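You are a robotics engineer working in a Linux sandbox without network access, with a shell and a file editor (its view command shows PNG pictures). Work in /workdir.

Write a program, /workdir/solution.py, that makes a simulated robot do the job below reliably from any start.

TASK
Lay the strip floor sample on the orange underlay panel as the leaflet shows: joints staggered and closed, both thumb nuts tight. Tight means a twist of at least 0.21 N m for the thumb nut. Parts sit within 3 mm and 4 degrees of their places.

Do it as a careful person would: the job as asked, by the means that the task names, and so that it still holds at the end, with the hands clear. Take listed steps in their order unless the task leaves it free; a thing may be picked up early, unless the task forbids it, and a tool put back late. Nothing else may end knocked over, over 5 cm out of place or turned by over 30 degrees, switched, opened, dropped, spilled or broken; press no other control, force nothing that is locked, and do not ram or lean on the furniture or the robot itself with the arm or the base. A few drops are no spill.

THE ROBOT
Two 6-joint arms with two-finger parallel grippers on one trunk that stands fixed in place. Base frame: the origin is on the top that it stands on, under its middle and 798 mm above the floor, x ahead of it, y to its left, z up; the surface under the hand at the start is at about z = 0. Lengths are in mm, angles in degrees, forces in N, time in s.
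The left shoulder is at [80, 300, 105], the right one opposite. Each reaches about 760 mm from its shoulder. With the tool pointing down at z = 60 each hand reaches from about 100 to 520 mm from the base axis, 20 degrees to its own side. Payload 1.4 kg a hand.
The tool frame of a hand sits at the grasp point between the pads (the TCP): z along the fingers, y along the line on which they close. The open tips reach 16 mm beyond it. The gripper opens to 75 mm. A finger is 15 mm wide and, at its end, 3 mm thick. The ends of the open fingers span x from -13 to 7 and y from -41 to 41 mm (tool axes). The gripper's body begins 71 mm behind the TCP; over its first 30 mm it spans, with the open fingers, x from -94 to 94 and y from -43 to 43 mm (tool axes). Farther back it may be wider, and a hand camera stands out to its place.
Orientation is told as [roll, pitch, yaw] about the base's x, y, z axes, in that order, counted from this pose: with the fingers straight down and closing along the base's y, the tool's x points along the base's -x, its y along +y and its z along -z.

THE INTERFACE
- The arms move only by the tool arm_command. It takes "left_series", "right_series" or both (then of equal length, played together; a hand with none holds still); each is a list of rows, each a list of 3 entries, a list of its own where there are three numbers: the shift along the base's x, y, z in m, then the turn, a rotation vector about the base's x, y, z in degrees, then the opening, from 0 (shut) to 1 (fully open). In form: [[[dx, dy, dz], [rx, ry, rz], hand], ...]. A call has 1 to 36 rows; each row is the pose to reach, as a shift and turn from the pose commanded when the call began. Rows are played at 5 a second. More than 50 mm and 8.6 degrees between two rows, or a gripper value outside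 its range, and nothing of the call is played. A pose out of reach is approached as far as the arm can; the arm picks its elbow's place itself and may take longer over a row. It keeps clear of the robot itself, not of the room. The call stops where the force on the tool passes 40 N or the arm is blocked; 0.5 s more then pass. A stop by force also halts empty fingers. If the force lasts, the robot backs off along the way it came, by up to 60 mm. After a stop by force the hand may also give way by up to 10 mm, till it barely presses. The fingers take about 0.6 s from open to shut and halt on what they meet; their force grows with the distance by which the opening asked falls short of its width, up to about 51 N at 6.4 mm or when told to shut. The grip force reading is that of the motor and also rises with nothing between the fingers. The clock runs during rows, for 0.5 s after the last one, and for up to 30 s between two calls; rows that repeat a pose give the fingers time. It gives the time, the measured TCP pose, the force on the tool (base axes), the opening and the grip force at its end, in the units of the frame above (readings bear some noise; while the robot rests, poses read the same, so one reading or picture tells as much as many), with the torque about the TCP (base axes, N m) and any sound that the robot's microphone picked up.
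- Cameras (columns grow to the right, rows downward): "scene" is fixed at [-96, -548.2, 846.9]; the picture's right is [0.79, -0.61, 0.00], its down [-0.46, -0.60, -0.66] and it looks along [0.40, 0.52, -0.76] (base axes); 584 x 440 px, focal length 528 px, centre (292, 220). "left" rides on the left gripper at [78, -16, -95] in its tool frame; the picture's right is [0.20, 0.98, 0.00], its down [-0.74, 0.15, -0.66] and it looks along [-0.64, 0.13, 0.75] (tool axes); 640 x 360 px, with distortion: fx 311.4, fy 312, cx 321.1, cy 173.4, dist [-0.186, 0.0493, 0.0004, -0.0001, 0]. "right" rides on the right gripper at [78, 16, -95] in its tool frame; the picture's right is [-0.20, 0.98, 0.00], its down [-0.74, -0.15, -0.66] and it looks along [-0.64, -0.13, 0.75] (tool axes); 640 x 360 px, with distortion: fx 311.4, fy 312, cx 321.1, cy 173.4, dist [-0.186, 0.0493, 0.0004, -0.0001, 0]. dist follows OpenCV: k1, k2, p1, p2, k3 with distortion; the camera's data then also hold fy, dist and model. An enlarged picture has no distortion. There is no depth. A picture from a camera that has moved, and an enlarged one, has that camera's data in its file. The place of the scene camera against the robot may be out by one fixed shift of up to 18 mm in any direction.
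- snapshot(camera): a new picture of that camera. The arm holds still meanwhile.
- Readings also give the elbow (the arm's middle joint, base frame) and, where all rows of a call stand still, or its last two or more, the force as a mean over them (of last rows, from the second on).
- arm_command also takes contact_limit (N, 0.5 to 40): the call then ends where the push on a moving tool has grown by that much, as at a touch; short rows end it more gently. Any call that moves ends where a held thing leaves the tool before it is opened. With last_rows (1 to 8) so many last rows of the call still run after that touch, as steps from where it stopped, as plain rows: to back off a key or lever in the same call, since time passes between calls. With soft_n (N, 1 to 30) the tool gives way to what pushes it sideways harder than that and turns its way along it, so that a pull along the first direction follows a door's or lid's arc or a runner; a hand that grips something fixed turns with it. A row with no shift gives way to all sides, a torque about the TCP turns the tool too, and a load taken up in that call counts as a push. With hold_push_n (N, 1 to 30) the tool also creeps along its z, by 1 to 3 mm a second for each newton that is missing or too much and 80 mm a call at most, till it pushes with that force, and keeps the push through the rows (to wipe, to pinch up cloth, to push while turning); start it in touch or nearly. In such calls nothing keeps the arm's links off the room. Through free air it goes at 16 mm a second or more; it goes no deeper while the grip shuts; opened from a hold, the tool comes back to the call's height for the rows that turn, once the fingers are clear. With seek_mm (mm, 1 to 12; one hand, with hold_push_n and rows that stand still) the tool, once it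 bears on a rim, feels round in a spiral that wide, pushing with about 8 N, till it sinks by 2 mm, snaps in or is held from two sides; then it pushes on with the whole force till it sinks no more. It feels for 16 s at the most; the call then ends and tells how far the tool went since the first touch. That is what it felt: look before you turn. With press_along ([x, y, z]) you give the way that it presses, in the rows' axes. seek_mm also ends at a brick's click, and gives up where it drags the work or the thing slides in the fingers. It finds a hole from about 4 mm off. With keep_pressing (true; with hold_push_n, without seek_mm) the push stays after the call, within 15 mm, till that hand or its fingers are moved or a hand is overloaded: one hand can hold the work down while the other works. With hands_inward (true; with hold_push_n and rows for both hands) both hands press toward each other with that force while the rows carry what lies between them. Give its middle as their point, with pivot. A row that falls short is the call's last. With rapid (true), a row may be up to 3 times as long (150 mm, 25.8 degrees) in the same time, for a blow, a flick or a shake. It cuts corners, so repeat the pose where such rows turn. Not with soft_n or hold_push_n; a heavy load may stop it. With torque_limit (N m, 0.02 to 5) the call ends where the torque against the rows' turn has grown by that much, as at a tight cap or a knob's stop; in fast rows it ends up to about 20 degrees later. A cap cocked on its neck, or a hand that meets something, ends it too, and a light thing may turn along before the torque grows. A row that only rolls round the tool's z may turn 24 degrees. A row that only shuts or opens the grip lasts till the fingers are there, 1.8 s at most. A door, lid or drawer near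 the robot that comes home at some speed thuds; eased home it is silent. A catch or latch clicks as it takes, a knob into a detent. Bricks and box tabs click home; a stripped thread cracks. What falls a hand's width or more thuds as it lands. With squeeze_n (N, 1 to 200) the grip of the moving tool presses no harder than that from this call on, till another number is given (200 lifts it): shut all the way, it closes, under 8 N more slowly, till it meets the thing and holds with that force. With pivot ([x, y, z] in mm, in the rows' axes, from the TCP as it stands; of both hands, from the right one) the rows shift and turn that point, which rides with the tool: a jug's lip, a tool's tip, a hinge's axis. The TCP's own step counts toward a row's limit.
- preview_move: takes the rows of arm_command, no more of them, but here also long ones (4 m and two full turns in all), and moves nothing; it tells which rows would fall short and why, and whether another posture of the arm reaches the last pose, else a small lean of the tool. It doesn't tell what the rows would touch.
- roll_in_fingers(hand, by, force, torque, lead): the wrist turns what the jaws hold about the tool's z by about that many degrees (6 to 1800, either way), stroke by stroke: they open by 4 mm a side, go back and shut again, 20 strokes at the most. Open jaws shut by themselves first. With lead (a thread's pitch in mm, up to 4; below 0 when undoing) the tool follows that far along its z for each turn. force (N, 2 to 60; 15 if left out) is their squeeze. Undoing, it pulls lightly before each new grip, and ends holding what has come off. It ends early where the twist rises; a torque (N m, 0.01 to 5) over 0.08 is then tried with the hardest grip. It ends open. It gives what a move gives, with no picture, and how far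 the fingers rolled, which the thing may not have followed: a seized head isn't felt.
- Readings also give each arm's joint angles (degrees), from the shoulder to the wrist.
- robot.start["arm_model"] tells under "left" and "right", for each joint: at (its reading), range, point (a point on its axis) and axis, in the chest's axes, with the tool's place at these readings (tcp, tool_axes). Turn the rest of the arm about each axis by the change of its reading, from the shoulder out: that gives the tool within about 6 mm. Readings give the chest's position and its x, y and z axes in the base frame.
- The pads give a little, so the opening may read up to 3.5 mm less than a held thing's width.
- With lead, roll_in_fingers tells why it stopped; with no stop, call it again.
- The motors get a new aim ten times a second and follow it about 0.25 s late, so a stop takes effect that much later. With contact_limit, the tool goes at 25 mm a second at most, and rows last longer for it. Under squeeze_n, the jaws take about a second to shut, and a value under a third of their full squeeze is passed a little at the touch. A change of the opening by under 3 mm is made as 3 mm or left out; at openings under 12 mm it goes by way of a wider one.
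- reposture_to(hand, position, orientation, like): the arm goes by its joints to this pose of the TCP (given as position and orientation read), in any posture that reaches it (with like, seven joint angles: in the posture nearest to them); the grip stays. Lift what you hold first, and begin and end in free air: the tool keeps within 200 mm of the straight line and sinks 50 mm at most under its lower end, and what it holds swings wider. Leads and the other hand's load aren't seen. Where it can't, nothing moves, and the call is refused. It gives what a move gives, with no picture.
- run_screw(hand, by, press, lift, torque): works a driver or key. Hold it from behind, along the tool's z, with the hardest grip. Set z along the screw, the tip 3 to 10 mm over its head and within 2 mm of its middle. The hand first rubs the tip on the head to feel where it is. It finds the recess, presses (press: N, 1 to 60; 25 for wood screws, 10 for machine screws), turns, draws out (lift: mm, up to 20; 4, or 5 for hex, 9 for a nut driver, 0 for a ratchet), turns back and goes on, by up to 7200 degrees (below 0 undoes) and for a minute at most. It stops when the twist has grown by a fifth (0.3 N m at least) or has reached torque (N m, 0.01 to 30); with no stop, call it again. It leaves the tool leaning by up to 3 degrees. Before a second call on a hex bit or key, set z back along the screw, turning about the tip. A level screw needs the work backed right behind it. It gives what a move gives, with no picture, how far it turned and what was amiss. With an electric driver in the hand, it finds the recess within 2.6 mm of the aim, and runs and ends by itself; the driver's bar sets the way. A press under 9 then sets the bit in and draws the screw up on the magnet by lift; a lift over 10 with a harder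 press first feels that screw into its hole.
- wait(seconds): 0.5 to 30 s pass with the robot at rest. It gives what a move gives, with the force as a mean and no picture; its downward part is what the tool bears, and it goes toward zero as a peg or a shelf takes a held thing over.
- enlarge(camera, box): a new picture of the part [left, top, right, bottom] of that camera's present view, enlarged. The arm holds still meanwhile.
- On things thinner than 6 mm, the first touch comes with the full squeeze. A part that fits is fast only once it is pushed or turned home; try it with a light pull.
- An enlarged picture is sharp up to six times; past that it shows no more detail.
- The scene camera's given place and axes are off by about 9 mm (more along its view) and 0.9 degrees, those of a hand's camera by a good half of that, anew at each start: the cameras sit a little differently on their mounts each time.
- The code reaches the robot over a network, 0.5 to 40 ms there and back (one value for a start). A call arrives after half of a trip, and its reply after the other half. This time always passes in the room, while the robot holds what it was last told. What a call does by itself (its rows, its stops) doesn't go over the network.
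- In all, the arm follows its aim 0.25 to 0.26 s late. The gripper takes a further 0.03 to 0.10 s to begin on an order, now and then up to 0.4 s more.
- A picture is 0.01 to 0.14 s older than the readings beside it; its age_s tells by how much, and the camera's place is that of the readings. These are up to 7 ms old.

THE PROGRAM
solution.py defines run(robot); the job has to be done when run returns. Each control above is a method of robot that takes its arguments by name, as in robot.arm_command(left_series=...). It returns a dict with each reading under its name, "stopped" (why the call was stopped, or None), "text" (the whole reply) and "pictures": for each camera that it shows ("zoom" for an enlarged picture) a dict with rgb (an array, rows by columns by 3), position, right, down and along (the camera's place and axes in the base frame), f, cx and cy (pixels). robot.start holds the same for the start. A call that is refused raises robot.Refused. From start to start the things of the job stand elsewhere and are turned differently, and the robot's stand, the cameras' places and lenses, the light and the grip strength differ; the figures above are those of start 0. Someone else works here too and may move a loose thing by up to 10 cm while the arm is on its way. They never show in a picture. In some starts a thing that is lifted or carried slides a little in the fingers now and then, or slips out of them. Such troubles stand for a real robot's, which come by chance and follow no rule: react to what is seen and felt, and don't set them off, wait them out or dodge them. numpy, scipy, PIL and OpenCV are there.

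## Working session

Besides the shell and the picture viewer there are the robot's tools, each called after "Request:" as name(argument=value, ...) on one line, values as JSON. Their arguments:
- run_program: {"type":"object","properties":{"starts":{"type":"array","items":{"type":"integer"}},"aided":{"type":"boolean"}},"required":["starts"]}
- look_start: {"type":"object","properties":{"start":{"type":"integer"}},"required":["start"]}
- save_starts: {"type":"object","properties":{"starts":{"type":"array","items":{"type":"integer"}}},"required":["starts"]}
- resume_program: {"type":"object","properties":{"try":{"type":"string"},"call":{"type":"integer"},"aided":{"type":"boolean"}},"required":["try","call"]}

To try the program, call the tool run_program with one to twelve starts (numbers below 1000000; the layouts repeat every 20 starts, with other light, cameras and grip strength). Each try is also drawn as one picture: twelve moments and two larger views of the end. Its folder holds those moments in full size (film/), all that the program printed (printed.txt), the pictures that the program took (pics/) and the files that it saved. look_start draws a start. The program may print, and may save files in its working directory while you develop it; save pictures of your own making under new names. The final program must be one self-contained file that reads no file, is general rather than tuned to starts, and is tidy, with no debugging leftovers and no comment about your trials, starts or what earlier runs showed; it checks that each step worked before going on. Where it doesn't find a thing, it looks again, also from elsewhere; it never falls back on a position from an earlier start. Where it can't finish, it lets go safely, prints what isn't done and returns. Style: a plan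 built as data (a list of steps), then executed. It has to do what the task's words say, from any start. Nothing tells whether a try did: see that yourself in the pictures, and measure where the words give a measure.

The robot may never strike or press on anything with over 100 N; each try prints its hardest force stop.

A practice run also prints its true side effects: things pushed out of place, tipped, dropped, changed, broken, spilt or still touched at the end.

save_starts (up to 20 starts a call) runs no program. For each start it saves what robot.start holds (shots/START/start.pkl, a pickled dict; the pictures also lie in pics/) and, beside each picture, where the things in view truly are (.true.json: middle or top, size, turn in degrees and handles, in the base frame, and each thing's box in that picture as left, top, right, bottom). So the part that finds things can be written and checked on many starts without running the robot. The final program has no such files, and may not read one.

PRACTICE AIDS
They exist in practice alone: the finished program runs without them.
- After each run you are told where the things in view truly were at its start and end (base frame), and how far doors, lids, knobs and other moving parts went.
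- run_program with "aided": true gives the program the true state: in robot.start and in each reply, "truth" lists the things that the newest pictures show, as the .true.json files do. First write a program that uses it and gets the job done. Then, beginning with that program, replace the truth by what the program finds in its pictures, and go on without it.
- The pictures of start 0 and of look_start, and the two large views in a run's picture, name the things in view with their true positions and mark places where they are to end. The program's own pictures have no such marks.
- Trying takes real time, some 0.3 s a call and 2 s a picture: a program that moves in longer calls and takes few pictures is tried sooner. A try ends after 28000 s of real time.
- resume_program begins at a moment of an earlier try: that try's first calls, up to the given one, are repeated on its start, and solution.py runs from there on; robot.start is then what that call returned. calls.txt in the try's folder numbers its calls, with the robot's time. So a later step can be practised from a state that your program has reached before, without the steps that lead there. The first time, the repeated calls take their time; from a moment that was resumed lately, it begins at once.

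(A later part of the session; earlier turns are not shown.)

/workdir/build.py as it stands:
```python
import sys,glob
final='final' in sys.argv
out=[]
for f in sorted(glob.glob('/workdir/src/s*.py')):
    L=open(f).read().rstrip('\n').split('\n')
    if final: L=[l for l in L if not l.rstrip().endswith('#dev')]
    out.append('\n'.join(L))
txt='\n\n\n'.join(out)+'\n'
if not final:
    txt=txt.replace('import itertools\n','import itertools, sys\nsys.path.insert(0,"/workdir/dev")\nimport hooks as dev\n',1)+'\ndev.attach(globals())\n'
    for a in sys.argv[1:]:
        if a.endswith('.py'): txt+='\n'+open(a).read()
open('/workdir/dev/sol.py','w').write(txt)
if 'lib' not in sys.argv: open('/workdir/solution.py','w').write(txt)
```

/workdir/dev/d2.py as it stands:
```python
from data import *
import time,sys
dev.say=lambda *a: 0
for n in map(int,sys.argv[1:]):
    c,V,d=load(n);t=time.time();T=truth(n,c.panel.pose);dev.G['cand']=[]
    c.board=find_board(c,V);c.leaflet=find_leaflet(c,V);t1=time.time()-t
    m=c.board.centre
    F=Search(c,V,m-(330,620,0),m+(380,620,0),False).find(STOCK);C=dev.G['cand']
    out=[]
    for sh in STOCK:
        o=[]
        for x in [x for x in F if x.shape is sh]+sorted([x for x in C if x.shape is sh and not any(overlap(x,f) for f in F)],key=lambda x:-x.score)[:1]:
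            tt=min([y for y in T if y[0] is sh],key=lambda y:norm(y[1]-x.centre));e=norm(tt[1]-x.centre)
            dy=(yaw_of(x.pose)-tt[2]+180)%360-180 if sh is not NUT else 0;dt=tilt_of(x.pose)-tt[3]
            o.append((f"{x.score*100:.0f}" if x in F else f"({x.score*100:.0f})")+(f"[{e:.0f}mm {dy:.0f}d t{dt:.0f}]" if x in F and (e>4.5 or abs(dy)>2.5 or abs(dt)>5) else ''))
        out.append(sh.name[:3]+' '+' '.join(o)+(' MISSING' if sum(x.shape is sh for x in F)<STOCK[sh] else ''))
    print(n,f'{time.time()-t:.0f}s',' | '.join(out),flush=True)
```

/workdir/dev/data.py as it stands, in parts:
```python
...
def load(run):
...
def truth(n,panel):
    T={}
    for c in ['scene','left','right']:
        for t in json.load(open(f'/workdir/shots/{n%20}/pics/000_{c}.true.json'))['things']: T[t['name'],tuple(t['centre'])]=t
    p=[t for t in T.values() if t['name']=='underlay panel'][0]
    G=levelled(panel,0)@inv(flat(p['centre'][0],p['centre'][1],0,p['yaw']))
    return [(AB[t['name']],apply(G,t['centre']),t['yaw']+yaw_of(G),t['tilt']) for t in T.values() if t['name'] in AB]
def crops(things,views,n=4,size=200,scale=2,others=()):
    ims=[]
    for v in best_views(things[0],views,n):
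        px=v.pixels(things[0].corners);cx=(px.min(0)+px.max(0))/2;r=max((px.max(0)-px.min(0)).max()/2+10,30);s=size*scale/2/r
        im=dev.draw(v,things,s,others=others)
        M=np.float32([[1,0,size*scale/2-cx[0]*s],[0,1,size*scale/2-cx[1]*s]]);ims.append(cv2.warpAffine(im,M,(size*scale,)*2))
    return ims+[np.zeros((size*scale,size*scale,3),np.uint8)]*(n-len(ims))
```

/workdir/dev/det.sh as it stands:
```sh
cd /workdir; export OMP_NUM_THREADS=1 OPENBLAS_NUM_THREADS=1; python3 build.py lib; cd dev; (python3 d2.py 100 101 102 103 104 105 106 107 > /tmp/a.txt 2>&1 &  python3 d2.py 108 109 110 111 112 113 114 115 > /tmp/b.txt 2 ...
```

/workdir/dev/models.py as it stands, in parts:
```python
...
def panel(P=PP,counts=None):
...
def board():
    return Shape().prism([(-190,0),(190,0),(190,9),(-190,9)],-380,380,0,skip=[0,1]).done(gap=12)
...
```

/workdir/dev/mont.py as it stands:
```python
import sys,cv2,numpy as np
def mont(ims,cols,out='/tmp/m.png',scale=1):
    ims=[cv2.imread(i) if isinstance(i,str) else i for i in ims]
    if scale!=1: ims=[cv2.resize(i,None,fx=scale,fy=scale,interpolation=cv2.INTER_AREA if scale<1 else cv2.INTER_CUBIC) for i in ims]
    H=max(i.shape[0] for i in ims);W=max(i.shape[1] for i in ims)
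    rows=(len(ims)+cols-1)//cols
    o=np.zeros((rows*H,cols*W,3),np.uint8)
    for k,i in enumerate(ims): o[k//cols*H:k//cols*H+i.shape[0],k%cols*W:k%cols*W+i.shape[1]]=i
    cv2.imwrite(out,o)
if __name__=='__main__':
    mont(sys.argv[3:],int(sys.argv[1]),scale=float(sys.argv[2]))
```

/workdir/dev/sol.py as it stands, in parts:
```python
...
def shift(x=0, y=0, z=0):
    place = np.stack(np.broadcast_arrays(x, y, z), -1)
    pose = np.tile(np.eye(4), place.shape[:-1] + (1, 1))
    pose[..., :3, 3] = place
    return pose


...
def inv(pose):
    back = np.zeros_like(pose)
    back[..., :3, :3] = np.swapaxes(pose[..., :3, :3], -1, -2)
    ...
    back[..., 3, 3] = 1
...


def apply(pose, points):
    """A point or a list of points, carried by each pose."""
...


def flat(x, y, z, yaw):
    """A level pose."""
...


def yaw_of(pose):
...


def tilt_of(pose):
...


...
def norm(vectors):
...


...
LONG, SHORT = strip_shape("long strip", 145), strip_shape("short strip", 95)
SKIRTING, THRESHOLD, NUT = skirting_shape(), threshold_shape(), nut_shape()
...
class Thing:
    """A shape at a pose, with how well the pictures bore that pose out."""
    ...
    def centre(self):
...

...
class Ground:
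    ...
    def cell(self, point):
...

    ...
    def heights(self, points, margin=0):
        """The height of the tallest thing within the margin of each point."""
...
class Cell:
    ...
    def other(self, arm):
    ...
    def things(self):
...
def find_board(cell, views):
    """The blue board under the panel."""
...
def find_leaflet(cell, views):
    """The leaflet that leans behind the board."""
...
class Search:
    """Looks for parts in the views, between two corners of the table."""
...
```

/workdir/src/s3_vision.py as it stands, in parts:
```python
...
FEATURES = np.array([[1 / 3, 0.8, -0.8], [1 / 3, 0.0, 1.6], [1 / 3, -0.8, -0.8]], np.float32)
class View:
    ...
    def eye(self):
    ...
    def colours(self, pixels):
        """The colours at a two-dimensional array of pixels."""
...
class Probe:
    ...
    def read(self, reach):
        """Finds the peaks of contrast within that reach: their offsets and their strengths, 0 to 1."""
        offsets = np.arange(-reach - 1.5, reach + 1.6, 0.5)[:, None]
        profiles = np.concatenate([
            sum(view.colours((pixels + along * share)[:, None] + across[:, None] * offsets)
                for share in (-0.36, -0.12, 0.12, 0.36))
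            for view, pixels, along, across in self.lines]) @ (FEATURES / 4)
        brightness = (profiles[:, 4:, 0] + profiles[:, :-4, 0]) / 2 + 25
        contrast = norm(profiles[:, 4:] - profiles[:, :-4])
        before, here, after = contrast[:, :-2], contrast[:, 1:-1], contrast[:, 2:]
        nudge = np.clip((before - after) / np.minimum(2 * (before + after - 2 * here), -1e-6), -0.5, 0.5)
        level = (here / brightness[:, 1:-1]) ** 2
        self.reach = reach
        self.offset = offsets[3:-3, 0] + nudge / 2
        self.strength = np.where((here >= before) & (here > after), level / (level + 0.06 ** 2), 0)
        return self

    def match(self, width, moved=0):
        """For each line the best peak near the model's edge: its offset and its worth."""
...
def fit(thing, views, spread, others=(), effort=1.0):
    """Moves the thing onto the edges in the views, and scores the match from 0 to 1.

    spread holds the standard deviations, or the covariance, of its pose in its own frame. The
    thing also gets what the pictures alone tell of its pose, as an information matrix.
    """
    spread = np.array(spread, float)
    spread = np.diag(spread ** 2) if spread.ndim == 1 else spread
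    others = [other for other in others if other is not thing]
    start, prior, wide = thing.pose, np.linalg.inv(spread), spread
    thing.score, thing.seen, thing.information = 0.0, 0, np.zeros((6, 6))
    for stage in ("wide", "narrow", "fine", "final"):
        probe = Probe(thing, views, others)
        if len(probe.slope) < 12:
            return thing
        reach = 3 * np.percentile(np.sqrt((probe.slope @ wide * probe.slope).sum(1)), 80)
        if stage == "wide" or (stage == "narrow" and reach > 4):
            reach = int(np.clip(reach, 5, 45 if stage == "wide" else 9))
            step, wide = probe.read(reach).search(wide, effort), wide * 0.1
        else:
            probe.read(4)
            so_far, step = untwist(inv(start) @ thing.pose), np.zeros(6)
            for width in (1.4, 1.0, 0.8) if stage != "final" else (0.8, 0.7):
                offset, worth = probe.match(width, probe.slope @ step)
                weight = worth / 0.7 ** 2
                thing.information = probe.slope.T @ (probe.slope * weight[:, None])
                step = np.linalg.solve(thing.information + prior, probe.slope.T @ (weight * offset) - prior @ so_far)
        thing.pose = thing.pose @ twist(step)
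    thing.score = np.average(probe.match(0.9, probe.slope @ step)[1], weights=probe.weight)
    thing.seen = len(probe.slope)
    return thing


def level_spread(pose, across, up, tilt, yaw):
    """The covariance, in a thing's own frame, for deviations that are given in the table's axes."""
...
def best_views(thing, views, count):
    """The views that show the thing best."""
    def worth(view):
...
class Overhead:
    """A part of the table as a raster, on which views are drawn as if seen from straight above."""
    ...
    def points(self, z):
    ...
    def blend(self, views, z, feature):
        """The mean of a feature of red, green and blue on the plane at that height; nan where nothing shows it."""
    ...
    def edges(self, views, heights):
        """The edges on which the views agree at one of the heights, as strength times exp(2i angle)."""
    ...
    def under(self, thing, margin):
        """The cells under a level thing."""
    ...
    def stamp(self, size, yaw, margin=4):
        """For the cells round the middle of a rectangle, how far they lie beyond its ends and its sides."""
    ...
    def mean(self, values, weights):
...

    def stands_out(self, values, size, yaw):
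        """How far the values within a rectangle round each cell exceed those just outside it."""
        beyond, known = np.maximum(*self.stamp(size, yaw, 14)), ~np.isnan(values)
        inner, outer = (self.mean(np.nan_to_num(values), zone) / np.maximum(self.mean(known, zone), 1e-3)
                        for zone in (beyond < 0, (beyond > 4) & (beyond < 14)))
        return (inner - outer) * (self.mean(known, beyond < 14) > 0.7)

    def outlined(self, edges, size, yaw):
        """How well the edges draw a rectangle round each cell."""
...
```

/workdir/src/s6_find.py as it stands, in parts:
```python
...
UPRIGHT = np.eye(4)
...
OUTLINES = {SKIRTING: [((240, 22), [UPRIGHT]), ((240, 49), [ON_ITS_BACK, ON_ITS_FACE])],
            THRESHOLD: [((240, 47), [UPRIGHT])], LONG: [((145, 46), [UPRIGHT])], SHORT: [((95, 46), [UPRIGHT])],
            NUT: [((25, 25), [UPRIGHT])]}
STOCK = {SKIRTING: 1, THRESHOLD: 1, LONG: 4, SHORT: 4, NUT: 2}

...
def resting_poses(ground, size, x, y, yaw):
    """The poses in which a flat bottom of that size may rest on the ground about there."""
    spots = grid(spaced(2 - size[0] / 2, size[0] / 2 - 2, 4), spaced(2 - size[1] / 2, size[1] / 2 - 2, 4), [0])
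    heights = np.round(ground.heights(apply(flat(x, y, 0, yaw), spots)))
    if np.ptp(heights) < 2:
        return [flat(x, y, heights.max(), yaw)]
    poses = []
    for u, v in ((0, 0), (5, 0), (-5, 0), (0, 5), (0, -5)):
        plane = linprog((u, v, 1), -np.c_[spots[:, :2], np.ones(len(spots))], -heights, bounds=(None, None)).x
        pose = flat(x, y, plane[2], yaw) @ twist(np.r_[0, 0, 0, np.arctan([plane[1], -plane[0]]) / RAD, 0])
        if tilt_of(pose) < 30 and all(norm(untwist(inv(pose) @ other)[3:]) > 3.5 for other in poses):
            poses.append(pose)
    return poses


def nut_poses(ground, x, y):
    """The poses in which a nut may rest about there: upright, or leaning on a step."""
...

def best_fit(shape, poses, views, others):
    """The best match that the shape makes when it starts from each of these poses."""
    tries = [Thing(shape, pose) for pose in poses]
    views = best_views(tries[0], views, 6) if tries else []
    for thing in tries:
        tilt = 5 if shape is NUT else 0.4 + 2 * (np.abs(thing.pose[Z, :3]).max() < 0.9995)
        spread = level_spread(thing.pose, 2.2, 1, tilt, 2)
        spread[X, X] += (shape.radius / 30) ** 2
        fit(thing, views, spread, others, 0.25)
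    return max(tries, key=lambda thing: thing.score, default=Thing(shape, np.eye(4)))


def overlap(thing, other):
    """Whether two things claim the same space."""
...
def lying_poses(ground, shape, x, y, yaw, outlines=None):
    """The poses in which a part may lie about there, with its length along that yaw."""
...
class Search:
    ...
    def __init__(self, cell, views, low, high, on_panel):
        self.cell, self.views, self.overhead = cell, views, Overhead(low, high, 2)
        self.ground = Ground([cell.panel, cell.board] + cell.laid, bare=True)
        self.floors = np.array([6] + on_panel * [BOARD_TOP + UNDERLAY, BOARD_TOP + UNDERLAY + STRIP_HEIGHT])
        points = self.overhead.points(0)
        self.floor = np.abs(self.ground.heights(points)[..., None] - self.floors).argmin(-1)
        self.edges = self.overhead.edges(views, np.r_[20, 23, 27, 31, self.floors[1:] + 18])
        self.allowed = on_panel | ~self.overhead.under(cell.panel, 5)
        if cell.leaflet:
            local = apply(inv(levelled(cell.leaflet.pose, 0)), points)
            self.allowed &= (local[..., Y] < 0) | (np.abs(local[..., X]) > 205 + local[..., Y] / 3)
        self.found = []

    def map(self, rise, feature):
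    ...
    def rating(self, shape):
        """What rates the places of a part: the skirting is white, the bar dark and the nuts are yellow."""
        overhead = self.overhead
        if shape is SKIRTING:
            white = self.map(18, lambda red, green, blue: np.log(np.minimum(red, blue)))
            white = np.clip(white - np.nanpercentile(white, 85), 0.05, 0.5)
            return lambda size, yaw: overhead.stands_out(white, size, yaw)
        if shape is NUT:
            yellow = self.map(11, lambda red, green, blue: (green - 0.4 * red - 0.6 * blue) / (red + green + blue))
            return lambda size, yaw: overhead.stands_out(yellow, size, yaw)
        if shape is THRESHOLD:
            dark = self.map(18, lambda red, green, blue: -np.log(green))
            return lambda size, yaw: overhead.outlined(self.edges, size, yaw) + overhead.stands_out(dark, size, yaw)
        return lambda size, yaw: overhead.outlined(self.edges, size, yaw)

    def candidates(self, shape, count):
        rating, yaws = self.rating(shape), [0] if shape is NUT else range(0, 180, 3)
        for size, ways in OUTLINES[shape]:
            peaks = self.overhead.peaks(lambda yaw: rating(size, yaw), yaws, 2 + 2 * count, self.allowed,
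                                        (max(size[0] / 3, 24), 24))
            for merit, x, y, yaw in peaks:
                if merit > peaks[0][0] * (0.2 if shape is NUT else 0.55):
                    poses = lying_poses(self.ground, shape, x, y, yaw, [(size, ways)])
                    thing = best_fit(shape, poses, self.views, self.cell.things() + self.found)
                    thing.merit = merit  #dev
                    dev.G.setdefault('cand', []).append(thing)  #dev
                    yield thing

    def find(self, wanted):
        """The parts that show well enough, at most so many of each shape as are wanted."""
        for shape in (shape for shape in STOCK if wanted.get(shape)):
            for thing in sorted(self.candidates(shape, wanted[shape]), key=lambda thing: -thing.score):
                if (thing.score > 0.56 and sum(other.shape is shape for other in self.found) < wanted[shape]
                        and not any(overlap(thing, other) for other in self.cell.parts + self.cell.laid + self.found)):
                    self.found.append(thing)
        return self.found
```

```bash
cd /workdir; python3 - <<'E'
p='src/s3_vision.py';s=open(p).read()
s=s.replace('''    thing.score, thing.seen, thing.information = 0.0, 0, np.zeros((6, 6))
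''','''    thing.score, thing.weakest, thing.seen, thing.information = 0.0, 0.0, 0, np.zeros((6, 6))
''')
s=s.replace('''    thing.score = np.average(probe.match(0.9, probe.slope @ step)[1], weights=probe.weight)
    thing.seen = len(probe.slope)
''','''    worth = probe.match(0.9, probe.slope @ step)[1]
    thing.score, thing.seen = np.average(worth, weights=probe.weight), len(worth)
    along = thing.shape.points[probe.index, X] / thing.shape.high[X]
    thing.weakest = min((worth[end] @ probe.weight[end] + 1) / (probe.weight[end].sum() + 3)
                        for end in (along < -0.98, along > 0.98))
''')
s=s.replace('''    thing also gets what the pictures alone tell of its pose, as an information matrix.''','''    thing also gets the score of its weaker end, and what the pictures alone tell of its pose, as
    an information matrix.''')
open(p,'w').write(s)
p='src/s6_find.py';s=open(p).read()
s=s.replace('''        if shape is THRESHOLD:
            dark = self.map(18, lambda red, green, blue: -np.log(green))
            return lambda size, yaw: overhead.outlined(self.edges, size, yaw) + overhead.stands_out(dark, size, yaw)
''','')
s=s.replace('''            THRESHOLD: [((240, 47), [UPRIGHT])], LONG: [((145, 46), [UPRIGHT])], SHORT: [((95, 46), [UPRIGHT])],
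            NUT: [((25, 25), [UPRIGHT])]}''','''            THRESHOLD: [((240, 47), [UPRIGHT])], LONG: [((145, 46), [shift(y=-2)])],
            SHORT: [((95, 46), [shift(y=-2)])], NUT: [((25, 25), [UPRIGHT])]}''')
s=s.replace('STOCK = {SKIRTING: 1, THRESHOLD: 1, LONG: 4, SHORT: 4, NUT: 2}','STOCK = {SKIRTING: 1, LONG: 4, THRESHOLD: 1, SHORT: 4, NUT: 2}')
a=s.index('    def candidates');
s=s[:a]+'''    def candidates(self, shape, count):
        """The shape fitted at the best rated places that no part found so far explains."""
        rating, yaws = self.rating(shape), [0] if shape is NUT else range(0, 180, 3)
        for size, ways in OUTLINES[shape]:
            peaks = self.overhead.peaks(lambda yaw: rating(size, yaw), yaws, 3 + 2 * count, self.allowed, (30, 22))
            for merit, x, y, yaw in peaks:
                if merit > peaks[0][0] * (0.15 if shape is NUT else 0.55):
                    others = self.cell.things() + self.found
                    thing = best_fit(shape, lying_poses(self.ground, shape, x, y, yaw, [(size, ways)]), self.views, others)
                    if thing.score > 0.45 and quality(thing) < 0.7:
                        thing = max(thing, look_again(thing, self.ground, self.views, others), key=quality)
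                    thing.merit = merit  #dev
                    dev.G.setdefault('cand', []).append(thing)  #dev
                    yield thing

    def take(self, thing):
        self.found.append(thing)
        local = apply(inv(thing.pose), self.overhead.points(thing.centre[Z])) - thing.shape.centre
        beyond = (np.abs(local) - (thing.shape.high - thing.shape.centre)).max(-1)
        self.allowed &= beyond > 0
        self.edges[beyond < 4] = 0

    def find(self, wanted):
        """The parts that show well enough, at most so many of each shape as are wanted."""
        for shape in (shape for shape in STOCK if wanted.get(shape)):
            for thing in sorted(self.candidates(shape, wanted[shape]), key=quality, reverse=True):
                if (quality(thing) > 0.54 and sum(other.shape is shape for other in self.found) < wanted[shape]
                        and not any(overlap(thing, other) for other in self.cell.parts + self.cell.laid + self.found)):
                    self.take(thing)
        return self.found
'''
s=s.replace('''    return max(tries, key=lambda thing: thing.score, default=Thing(shape, np.eye(4)))
''','''    return max(tries, key=quality)


def look_again(thing, ground, views, others):
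    """The best match among all the ways in which the part might lie where it is thought to be."""
    poses = lying_poses(ground, thing.shape, *thing.centre[:2], yaw_of(thing.pose))
    return best_fit(thing.shape, poses, views, others)
''')
s=s.replace('''def best_fit(shape''','''def quality(thing):
    """A score that is low unless both ends of a long part match as well."""
    return thing.score if thing.shape is NUT else min(thing.score, (thing.score + thing.weakest) / 2 + 0.05)


def best_fit(shape''')
s=s.replace("views = best_views(tries[0], views, 6) if tries else []","views = best_views(tries[0], views, 6)")
s=s.replace('''            poses.append(pose)
    return poses


def nut_poses''','''            poses.append(pose)
    return poses or [flat(x, y, heights.max(), yaw)]


def nut_poses''')
open(p,'w').write(s)
E
sed -i 's/{x.score\*100:.0f}/{quality(x)*100:.0f}/g; s/key=lambda x:-x.score/key=lambda x:-quality(x)/' dev/d2.py; bash dev/det.sh
```

```text
100 19s ski 79 | lon 78 77 75 73 (36) | thr 65[12mm 180d t7] (46) | sho 79 74 73 71 | thu 80 72 (36)
101 17s ski 74 | lon 76 73 71 69 | thr 72 (47) | sho 74 74 74 66 (39) | thu 83 80 (49)
102 20s ski 71 (25) | lon 78 77 71 71 | thr 72 | sho 82 81 79 73 | thu 78 67 (48)
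103 20s ski 66 | lon 81 79 73 71[6mm -180d t0] | thr 75 (42) | sho 82 77 77 74 | thu 78 70 (34)
104 20s ski 78 (35) | lon 82 80 76 68 | thr 75 (48) | sho 80 77 72 71 | thu 65 (44) MISSING
105 21s ski 81 | lon 87 85 84 74 | thr 78 | sho 81 78 74 70 | thu 81 78 (48)
106 20s ski 73 | lon 81 78 75 72 (40) | thr 79 | sho 77 72 69 67 | thu 79 76[7mm 0d t2] (35)
107 20s ski 74 | lon 84 80 77 77 | thr 75 (42) | sho 78 77 73 70 | thu 72 69 (38)
108 18s ski (54) MISSING | lon 80 79 79 74 | thr 76 (29) | sho 86 80 77 77[3mm -180d t1] | thu 79 72 (50)
109 18s ski 78 | lon 85 85 83 72 | thr 85 (47) | sho 75 73 72 70[6mm 179d t1] | thu 82 75 (36)
110 19s ski 70 (35) | lon 84 75 74 73 | thr 88 | sho 84 80 80 80 | thu 88 82 (42)
111 19s ski (37) MISSING | lon 77 74 72 71 (34) | thr 67 (35) | sho 75 72 71 68 | thu 74 65 (35)
112 21s ski 67 | lon 83 78 69 69 | thr 71 (44) | sho 73 73 73 71[5mm 1d t1] | thu 64 (37) MISSING
113 20s ski 55 | lon 81 77 76 71[5mm 179d t0] | thr 80 | sho 79 78 72 72 | thu 79 68[5mm 0d t-0] (43)
114 20s ski 65[2mm -180d t-0] | lon 81 80 78 78 | thr 77 | sho 79 79 77 74 | thu 82 72 (40)
115 19s ski 75 | lon 83 74 72 65 | thr 62 (43) | sho 82 73 73 70 | thu 69 (33) MISSING
```

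```bash
cd /workdir/dev; export OMP_NUM_THREADS=1 OPENBLAS_NUM_THREADS=1; cat > d4.py <<'E'
from data import *
import sys
dev.say=lambda *a: 0
ims=[]
for n,sh,k in eval(sys.argv[1]):
    c,V,d=load(n);T=truth(n,c.panel.pose);dev.G['cand']=[]
    c.board=find_board(c,V);c.leaflet=find_leaflet(c,V);m=c.board.centre
    tt=[y for y in T if y[0] is sh];tt=max(tt,key=lambda t:t[3]) if k is None else tt[k]
    S=Search(c,V,m-(330,620,0),m+(380,620,0),False);F=S.find({sh:STOCK[sh]});C=dev.G['cand']
    C=[x for x in C if norm(x.centre-tt[1])<80]
    print(n,np.round(tt[1]),np.round(tt[2:]),*[f'{x.score:.2f}/{x.weakest:.2f}/{x.merit:.2f} {(x.centre-tt[1]).round()} {yaw_of(x.pose):.0f} t{tilt_of(x.pose):.0f};' for x in C])
    x=max(C,key=quality) if C else Thing(sh,shift(*(tt[1]-sh.centre)))
    ims+=crops([x],V,5,180)
mont(ims,5)
E
python3 d4.py "((104,NUT,None),(112,NUT,None),(115,NUT,None),(108,SKIRTING,0),(111,SKIRTING,0))"
```

```text
104 [ 474. -384.   11.] [ 8. 46.]
112 [ 555. -361.   12.] [60. 51.]
115 [ 502. -375.   12.] [-80.  46.]
108 [383. 240.  33.] [-153.    7.] 0.54/0.78/0.43 [-1.  1. -1.] -153 t7; 0.47/0.24/0.38 [-16.  -7.   0.] -153 t7; 0.42/0.15/0.37 [31. 17. -2.] -153 t7; 0.43/0.25/0.32 [-48. -22.   1.] -153 t3; 0.39/0.17/0.31 [55. 29. -4.] -153 t7; 0.54/0.78/0.23 [-1.  1. -1.] -153 t7; 0.40/0.18/0.20 [-26.   0. -16.] -153 t98; 0.29/0.14/0.20 [ 18.  23. -16.] -153 t96; 0.35/0.22/0.18 [-17. -24. -14.] 27 t89; 0.37/0.14/0.18 [ 44.   7. -15.] 27 t81;
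111 [364. 488.  25.] [-6.  0.]
```

View /tmp/m.png

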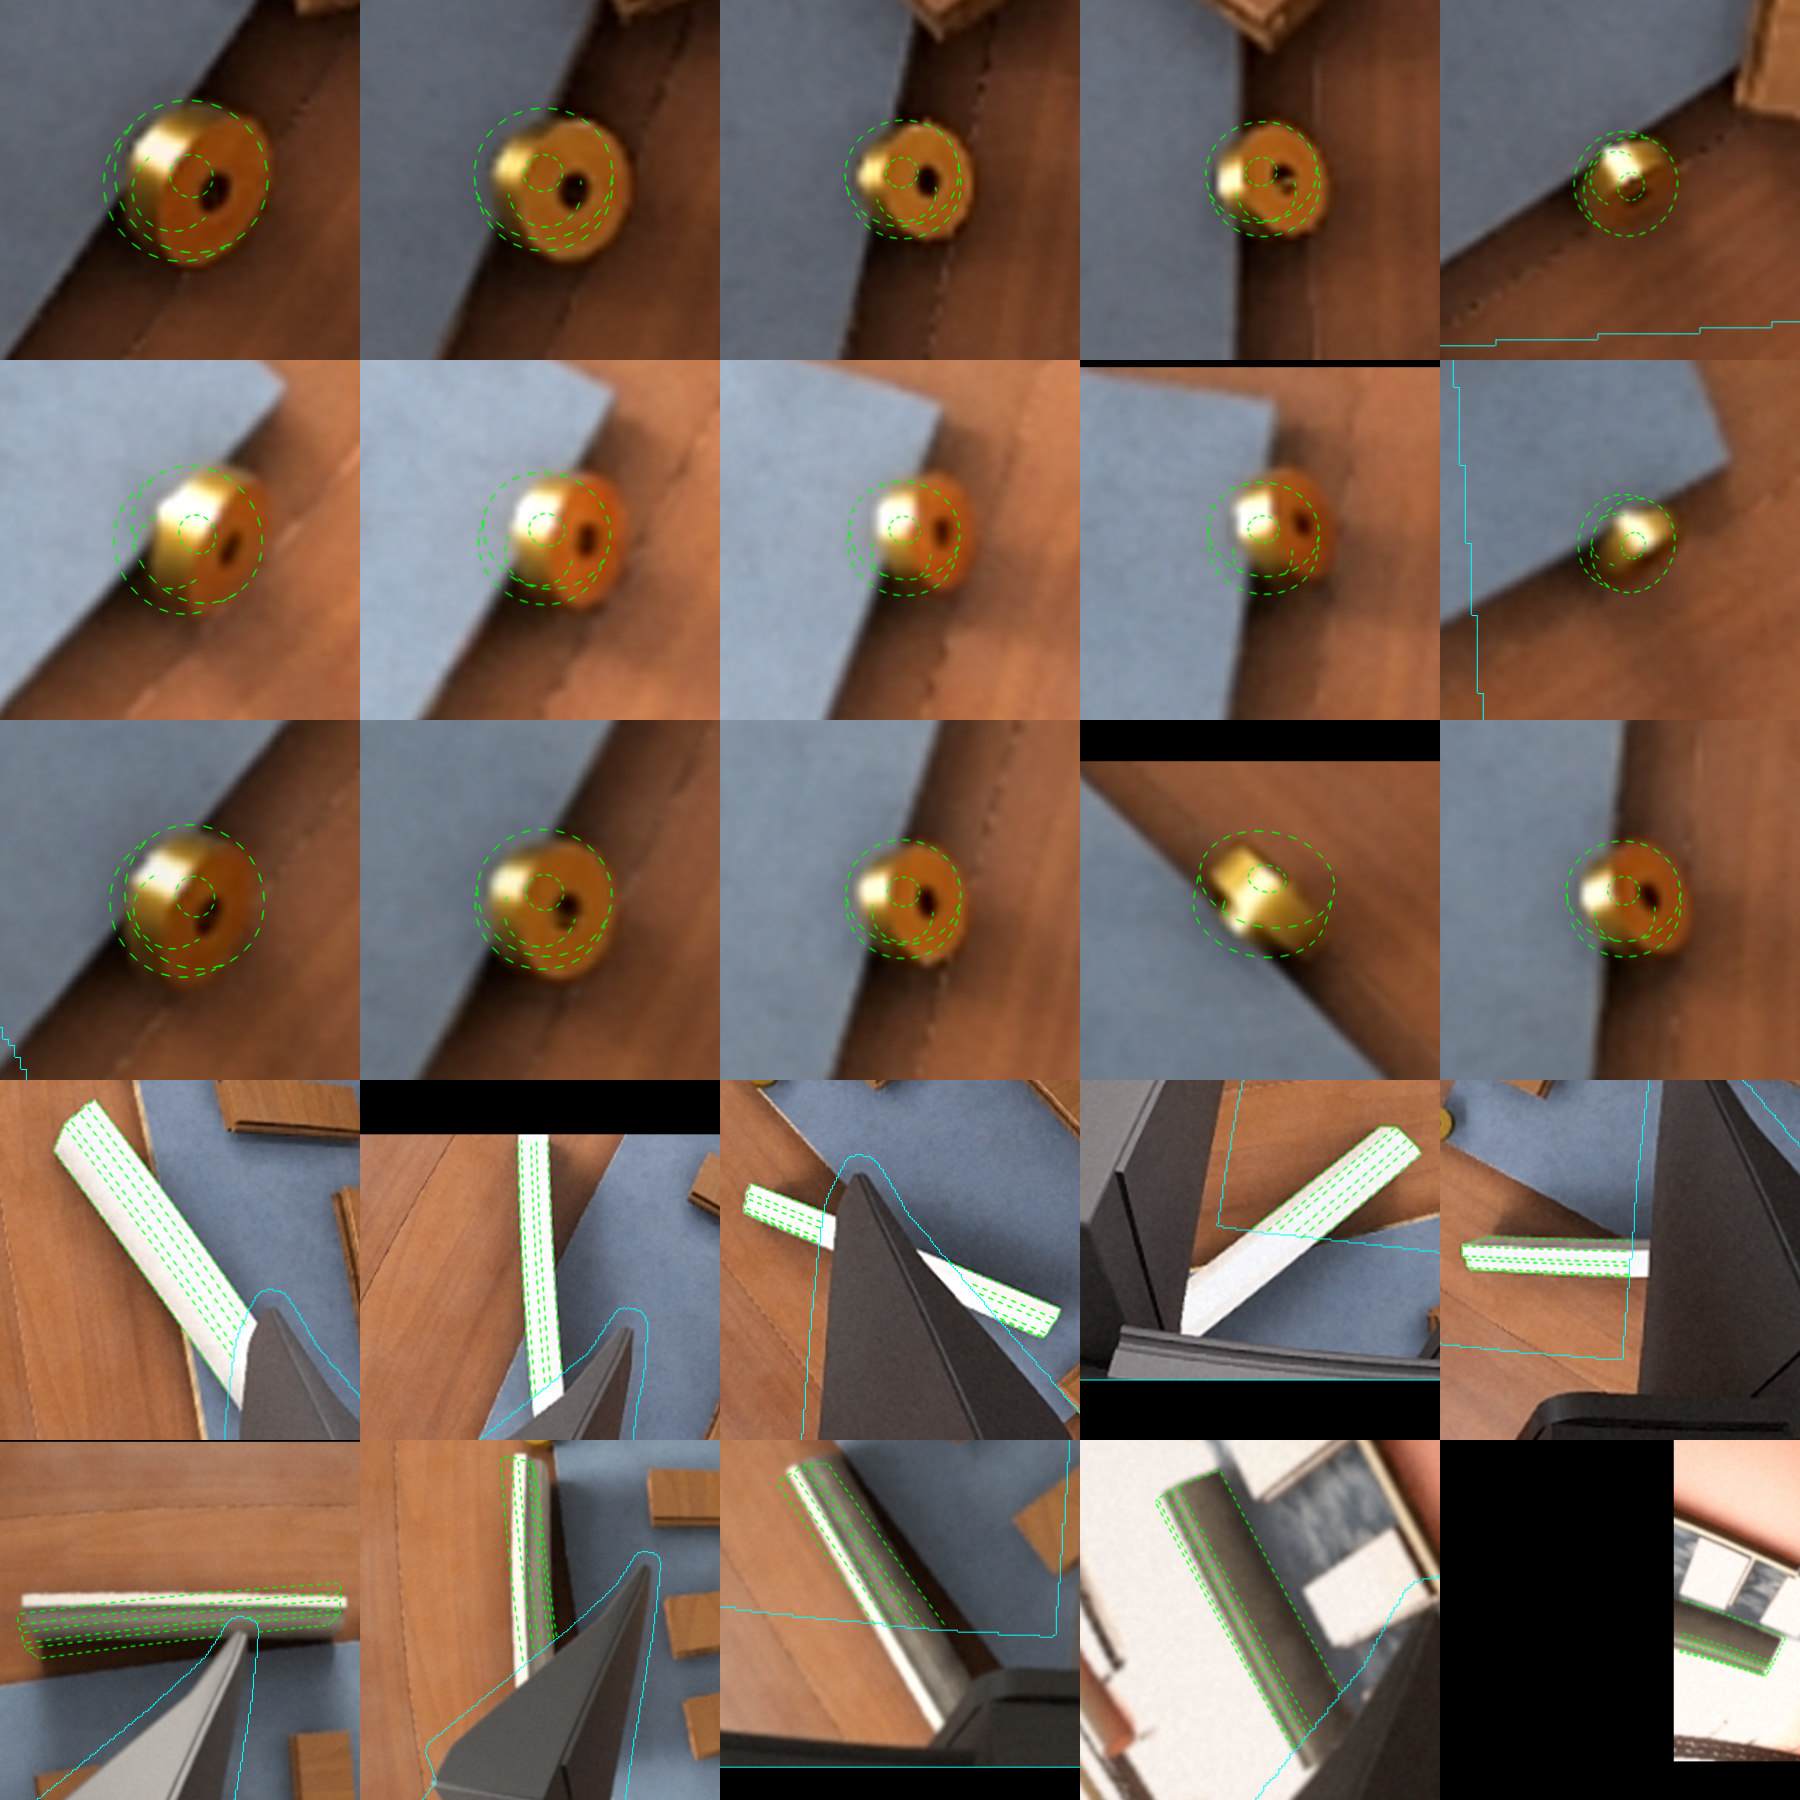

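```bash
cd /workdir/dev; export OMP_NUM_THREADS=1 OPENBLAS_NUM_THREADS=1; cat > d3.py <<'E'
from data import *
import sys
dev.say=lambda *a: 0
ims=[]
for n in map(int,sys.argv[1:]):
    c,V,d=load(n);c.board=find_board(c,V);m=c.board.centre
    o=Overhead(m-(330,560,0),m+(380,560,0),2)
    y=o.blend(V,17,lambda r,g,b:(g-.4*r-.6*b)/(r+g+b))
    y2=o.blend(V,17,lambda r,g,b:np.clip((g-b)/(r+g+b)*0+(g-.3*r-.7*b)/100,0,.5))
    w=o.blend(V,25,lambda r,g,b:np.clip(1.4-np.abs((b-r)/(r+g+b)+.045)/.06,0,1))
    ims+=[np.ascontiguousarray(np.transpose(np.dstack([np.clip(np.nan_to_num(x),0,255).astype(np.uint8)]*3),(1,0,2))[::-1,::-1]) for x in (y*1500+80,y2*600,w*255)]
mont(ims,3,scale=0.9)
E
python3 d3.py 104 112 111 113 115
```

```text
(no output)
```

View /tmp/m.png

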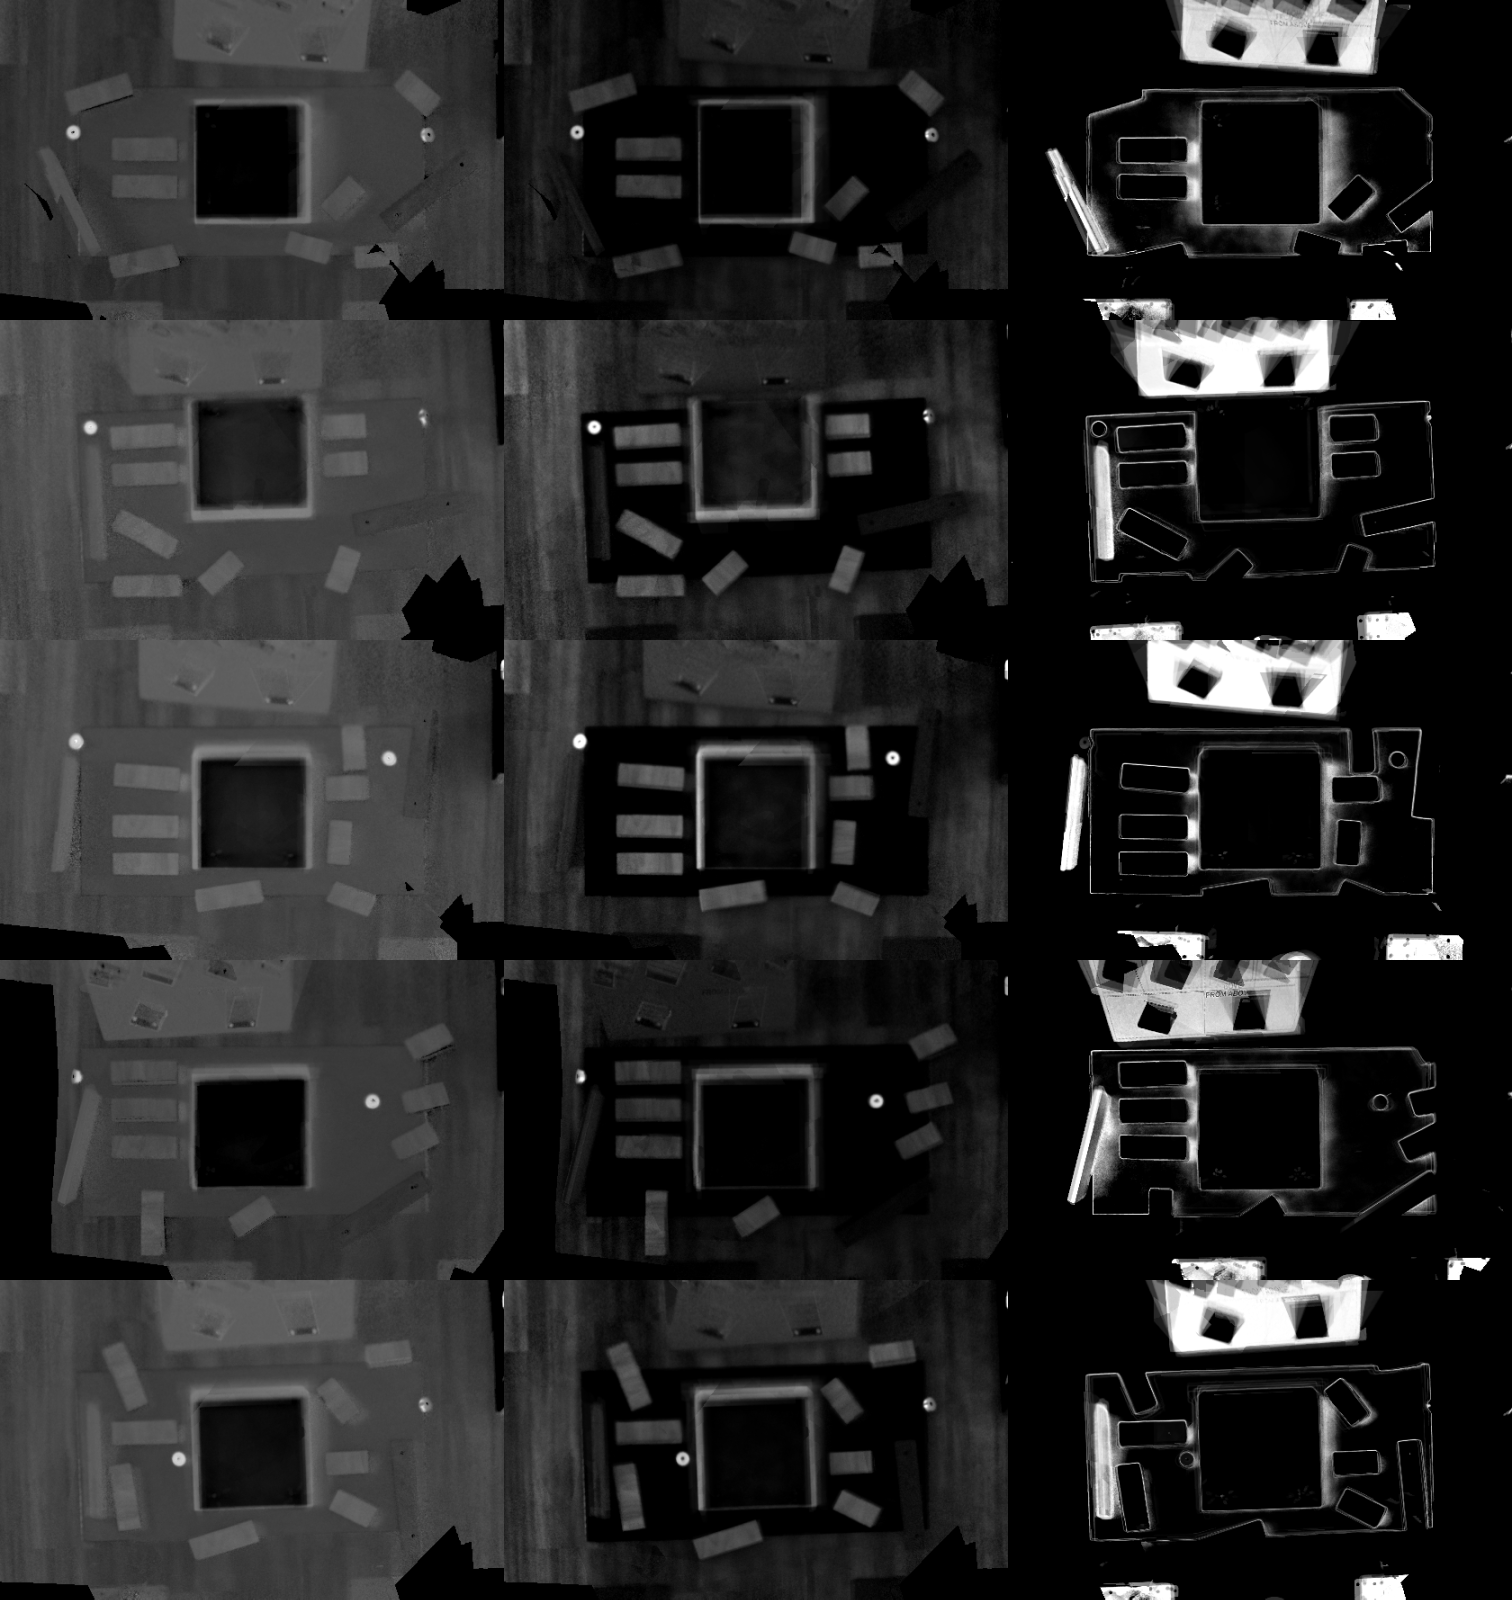

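```bash
cd /workdir; python3 - <<'E'
p='src/s6_find.py';s=open(p).read()
s=s.replace('''            white = self.map(18, lambda red, green, blue: np.log(np.minimum(red, blue)))
            white = np.clip(white - np.nanpercentile(white, 85), 0.05, 0.5)
''','''            white = self.map(18, lambda red, green, blue:
                             np.clip(1.4 - np.abs((blue - red) / (red + green + blue) + 0.045) / 0.06, 0, 1))
''')
s=s.replace("lambda red, green, blue: (green - 0.4 * red - 0.6 * blue) / (red + green + blue))","lambda red, green, blue: np.clip(green - 0.3 * red - 0.7 * blue, 10, 45))")
s=s.replace("the skirting is white, the bar dark and the nuts are yellow.","the skirting's lack of colour, a nut's yellow, else an outline.")
s=s.replace("NUT: [((25, 25), [UPRIGHT])]","NUT: [((22, 22), [UPRIGHT])]")
s=s.replace("on_panel | ~self.overhead.under(cell.panel, 5)","on_panel | ~self.overhead.under(cell.panel, 10)")
s=s.replace("self.allowed &= (local[..., Y] < 0) |","self.allowed &= (local[..., Y] < -5) |")
s=s.replace("spread = level_spread(thing.pose, 2.2, 1, tilt, 2)","spread = level_spread(thing.pose, 3 if shape is NUT else 2.2, 1, tilt, 2)")
open(p,'w').write(s)
p='src/s3_vision.py';s=open(p).read()
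s=s.replace('''        profiles = np.concatenate([
            sum(view.colours((pixels + along * share)[:, None] + across[:, None] * offsets)
                for share in (-0.36, -0.12, 0.12, 0.36))
            for view, pixels, along, across in self.lines]) @ (FEATURES / 4)
''','''        colours = np.concatenate([
            sum(view.colours((pixels + along * share)[:, None] + across[:, None] * offsets)
                for share in (-0.36, -0.12, 0.12, 0.36))
            for view, pixels, along, across in self.lines]) / 4
        self.dazzled = colours[:, np.abs(offsets[:, 0]) <= 2].min((1, 2)) > 228
        profiles = colours @ FEATURES
''')
s=s.replace('''    thing.score, thing.seen = np.average(worth, weights=probe.weight), len(worth)
''','''    weight = np.where(probe.dazzled, 0.1, probe.weight)
    thing.score, thing.seen = np.average(worth, weights=weight), len(worth)
''').replace('''(worth[end] @ probe.weight[end] + 1) / (probe.weight[end].sum() + 3)
                        for end''','''(worth[end] @ weight[end] + 1) / (weight[end].sum() + 3) for end''')
open(p,'w').write(s)
E
bash dev/det.sh
```

```text
100 15s ski 79 (33) | lon 78 77 75 73 (36) | thr 65[12mm 180d t7] (46) | sho 79 74 73 71 | thu 81 72 (37)
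101 14s ski 57[8mm -0d t1] (38) | lon 76 73 73 69 | thr 72 (47) | sho 74 74 74 66 (39) | thu 83 80 (42)
102 14s ski (38) MISSING | lon 78 77 71 71 | thr 72 | sho 82 81 79 73 | thu 77 68 (42)
103 15s ski (46) MISSING | lon 81 79 73 71[6mm -180d t0] | thr 75 (42) | sho 82 77 77 74 | thu 78 70 (39)
104 15s ski (46) MISSING | lon 82 80 76 68 | thr 75 (48) | sho 80 77 72 71 | thu 78 64 (41)
105 15s ski 82 (47) | lon 87 85 84 74 | thr 78 | sho 81 78 74 70 | thu 82 78 (49)
106 13s ski 74 (33) | lon 81 78 75 72 (40) | thr 79 | sho 77 72 69 67 | thu 78 76[7mm 0d t3] (44)
107 14s ski (43) MISSING | lon 84 80 77 77 | thr 75 (42) | sho 78 77 73 70 | thu 68 67 (39)
108 13s ski (42) MISSING | lon 80 79 79 74 | thr 76 (29) | sho 86 80 77 77[3mm -180d t1] | thu 80 72 (50)
109 14s ski 78 (38) | lon 85 85 83 72 | thr 85 (47) | sho 75 73 72 70[6mm 179d t1] | thu 84 75 (39)
110 14s ski (49) MISSING | lon 84 75 74 73 | thr 88 | sho 84 80 80 80 | thu 88 82 (44)
111 14s ski 71 (44) | lon 77 74 72 71 (34) | thr 67 (34) | sho 75 72 71 68 | thu 74 65 (41)
112 14s ski (47) MISSING | lon 83 78 69 69 | thr 71 (44) | sho 73 73 73 71[5mm 1d t1] | thu 75[6mm 0d t-0] 64 (36)
113 14s ski (38) MISSING | lon 81 77 76 71[5mm 179d t0] | thr 80 | sho 79 78 72 72 | thu 79 68[5mm 0d t-0] (42)
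114 14s ski 80 (35) | lon 81 80 78 78 | thr 77 | sho 79 79 77 74 | thu 81 72 (43)
115 14s ski (45) MISSING | lon 83 74 72 65 | thr 62 (43) | sho 82 73 73 70 | thu 80 70 (37)
```

```bash
cd /workdir; python3 - <<'E'
p='src/s6_find.py';s=open(p).read()
s=s.replace("return lambda size, yaw: overhead.stands_out(white, size, yaw)","return lambda size, yaw: overhead.stands_out(white, size, yaw, 14)")
s=s.replace("return lambda size, yaw: overhead.stands_out(yellow, size, yaw)","return lambda size, yaw: overhead.stands_out(yellow, size, yaw, 4)")
s=s.replace("spread = level_spread(thing.pose, 3 if shape is NUT else 2.2, 1, tilt, 2)","spread = level_spread(thing.pose, {NUT: 3, SKIRTING: 5}.get(shape, 2.2), 1, tilt, 2)")
open(p,'w').write(s)
p='src/s3_vision.py';s=open(p).read()
s=s.replace("def stands_out(self, values, size, yaw):","def stands_out(self, values, size, yaw, gap):")
s=s.replace("exceed those just outside it.","exceed those beyond a gap round it.")
s=s.replace("self.stamp(size, yaw, 14))","self.stamp(size, yaw, gap + 10))").replace("(beyond > 4) & (beyond < 14)))","(beyond > gap) & (beyond < gap + 10)))").replace("self.mean(known, beyond < 14)","self.mean(known, beyond < gap + 10)")
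open(p,'w').write(s)
E
python3 build.py lib; cd dev; python3 d4.py "[(n,SKIRTING,0) for n in (101,102,103,104,107,108,110,112,113,115)]" | cut -c1-420
```

```text
101 [328. 247.  34.] [-0.  0.] 0.83/0.58/0.66 [-1.  1. -0.] 0 t1; 0.83/0.58/0.57 [-1.  1. -0.] 0 t1;
102 [371. 195.  34.] [3. 0.] 0.71/0.72/0.59 [-2. -0.  1.] 3 t1; 0.71/0.73/0.52 [-2. -0.  0.] 3 t1;
103 [357. 357.  34.] [-6.  0.] 0.72/0.53/0.61 [-1.  1. -2.] -5 t0; 0.65/0.12/0.52 [-23.   3.  -2.] -5 t0; 0.60/0.18/0.49 [33. -2. -2.] -5 t0; 0.72/0.53/0.59 [-1.  1. -2.] -5 t0;
104 [328. 406.  32.] [25.  6.] 0.78/0.73/0.69 [-0.  2. -2.] 26 t7; 0.69/0.24/0.61 [-26. -11.  -1.] 26 t7; 0.42/0.27/0.54 [-6.  2. -9.] 26 t89; 0.43/0.32/0.49 [-25. -26. -15.] -154 t91; 0.40/0.26/0.45 [  1.  15. -15.] -154 t88; 0.37/0.19/0.42 [-63. -44. -15.] -154 t91;
107 [372. 303.  34.] [1. 0.] 0.74/0.78/0.48 [-1.  1. -1.] 1 t0;
108 [383. 240.  33.] [-153.    7.] 0.76/0.79/0.66 [-1.  1. -1.] -153 t7; 0.43/0.29/0.50 [  8.  -5. -16.] 24 t90;
110 [459. 377.  34.] [-9.  0.] 0.75/0.76/0.64 [-1.  2. -1.] -9 t0; 0.69/0.21/0.55 [-14.   4.  -1.] -9 t0; 0.64/0.20/0.53 [32. -3. -1.] -9 t0; 0.44/0.33/0.57 [  5.  13. -15.] 172 t90; 0.44/0.14/0.51 [-26.  -4. -10.] -9 t89;
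112 [364. 368.  34.] [3. 0.] 0.68/0.65/0.60 [-3. -1. -1.] 3 t0;
113 [350. 578.  34.] [166.   0.] 0.63/0.50/0.55 [ 0.  2. -3.] 166 t1; 0.42/0.26/0.51 [ -1.  -6. -13.] 166 t90; 0.41/0.23/0.44 [ 38.  -4. -17.] -14 t90;
115 [371. 357.  34.] [2. 0.] 0.44/0.33/0.65 [ -0.  10. -14.] -178 t90; 0.45/0.10/0.55 [-21. -13. -14.] 2 t89; 0.40/0.16/0.54 [ 28.  10. -15.] 2 t91;
```

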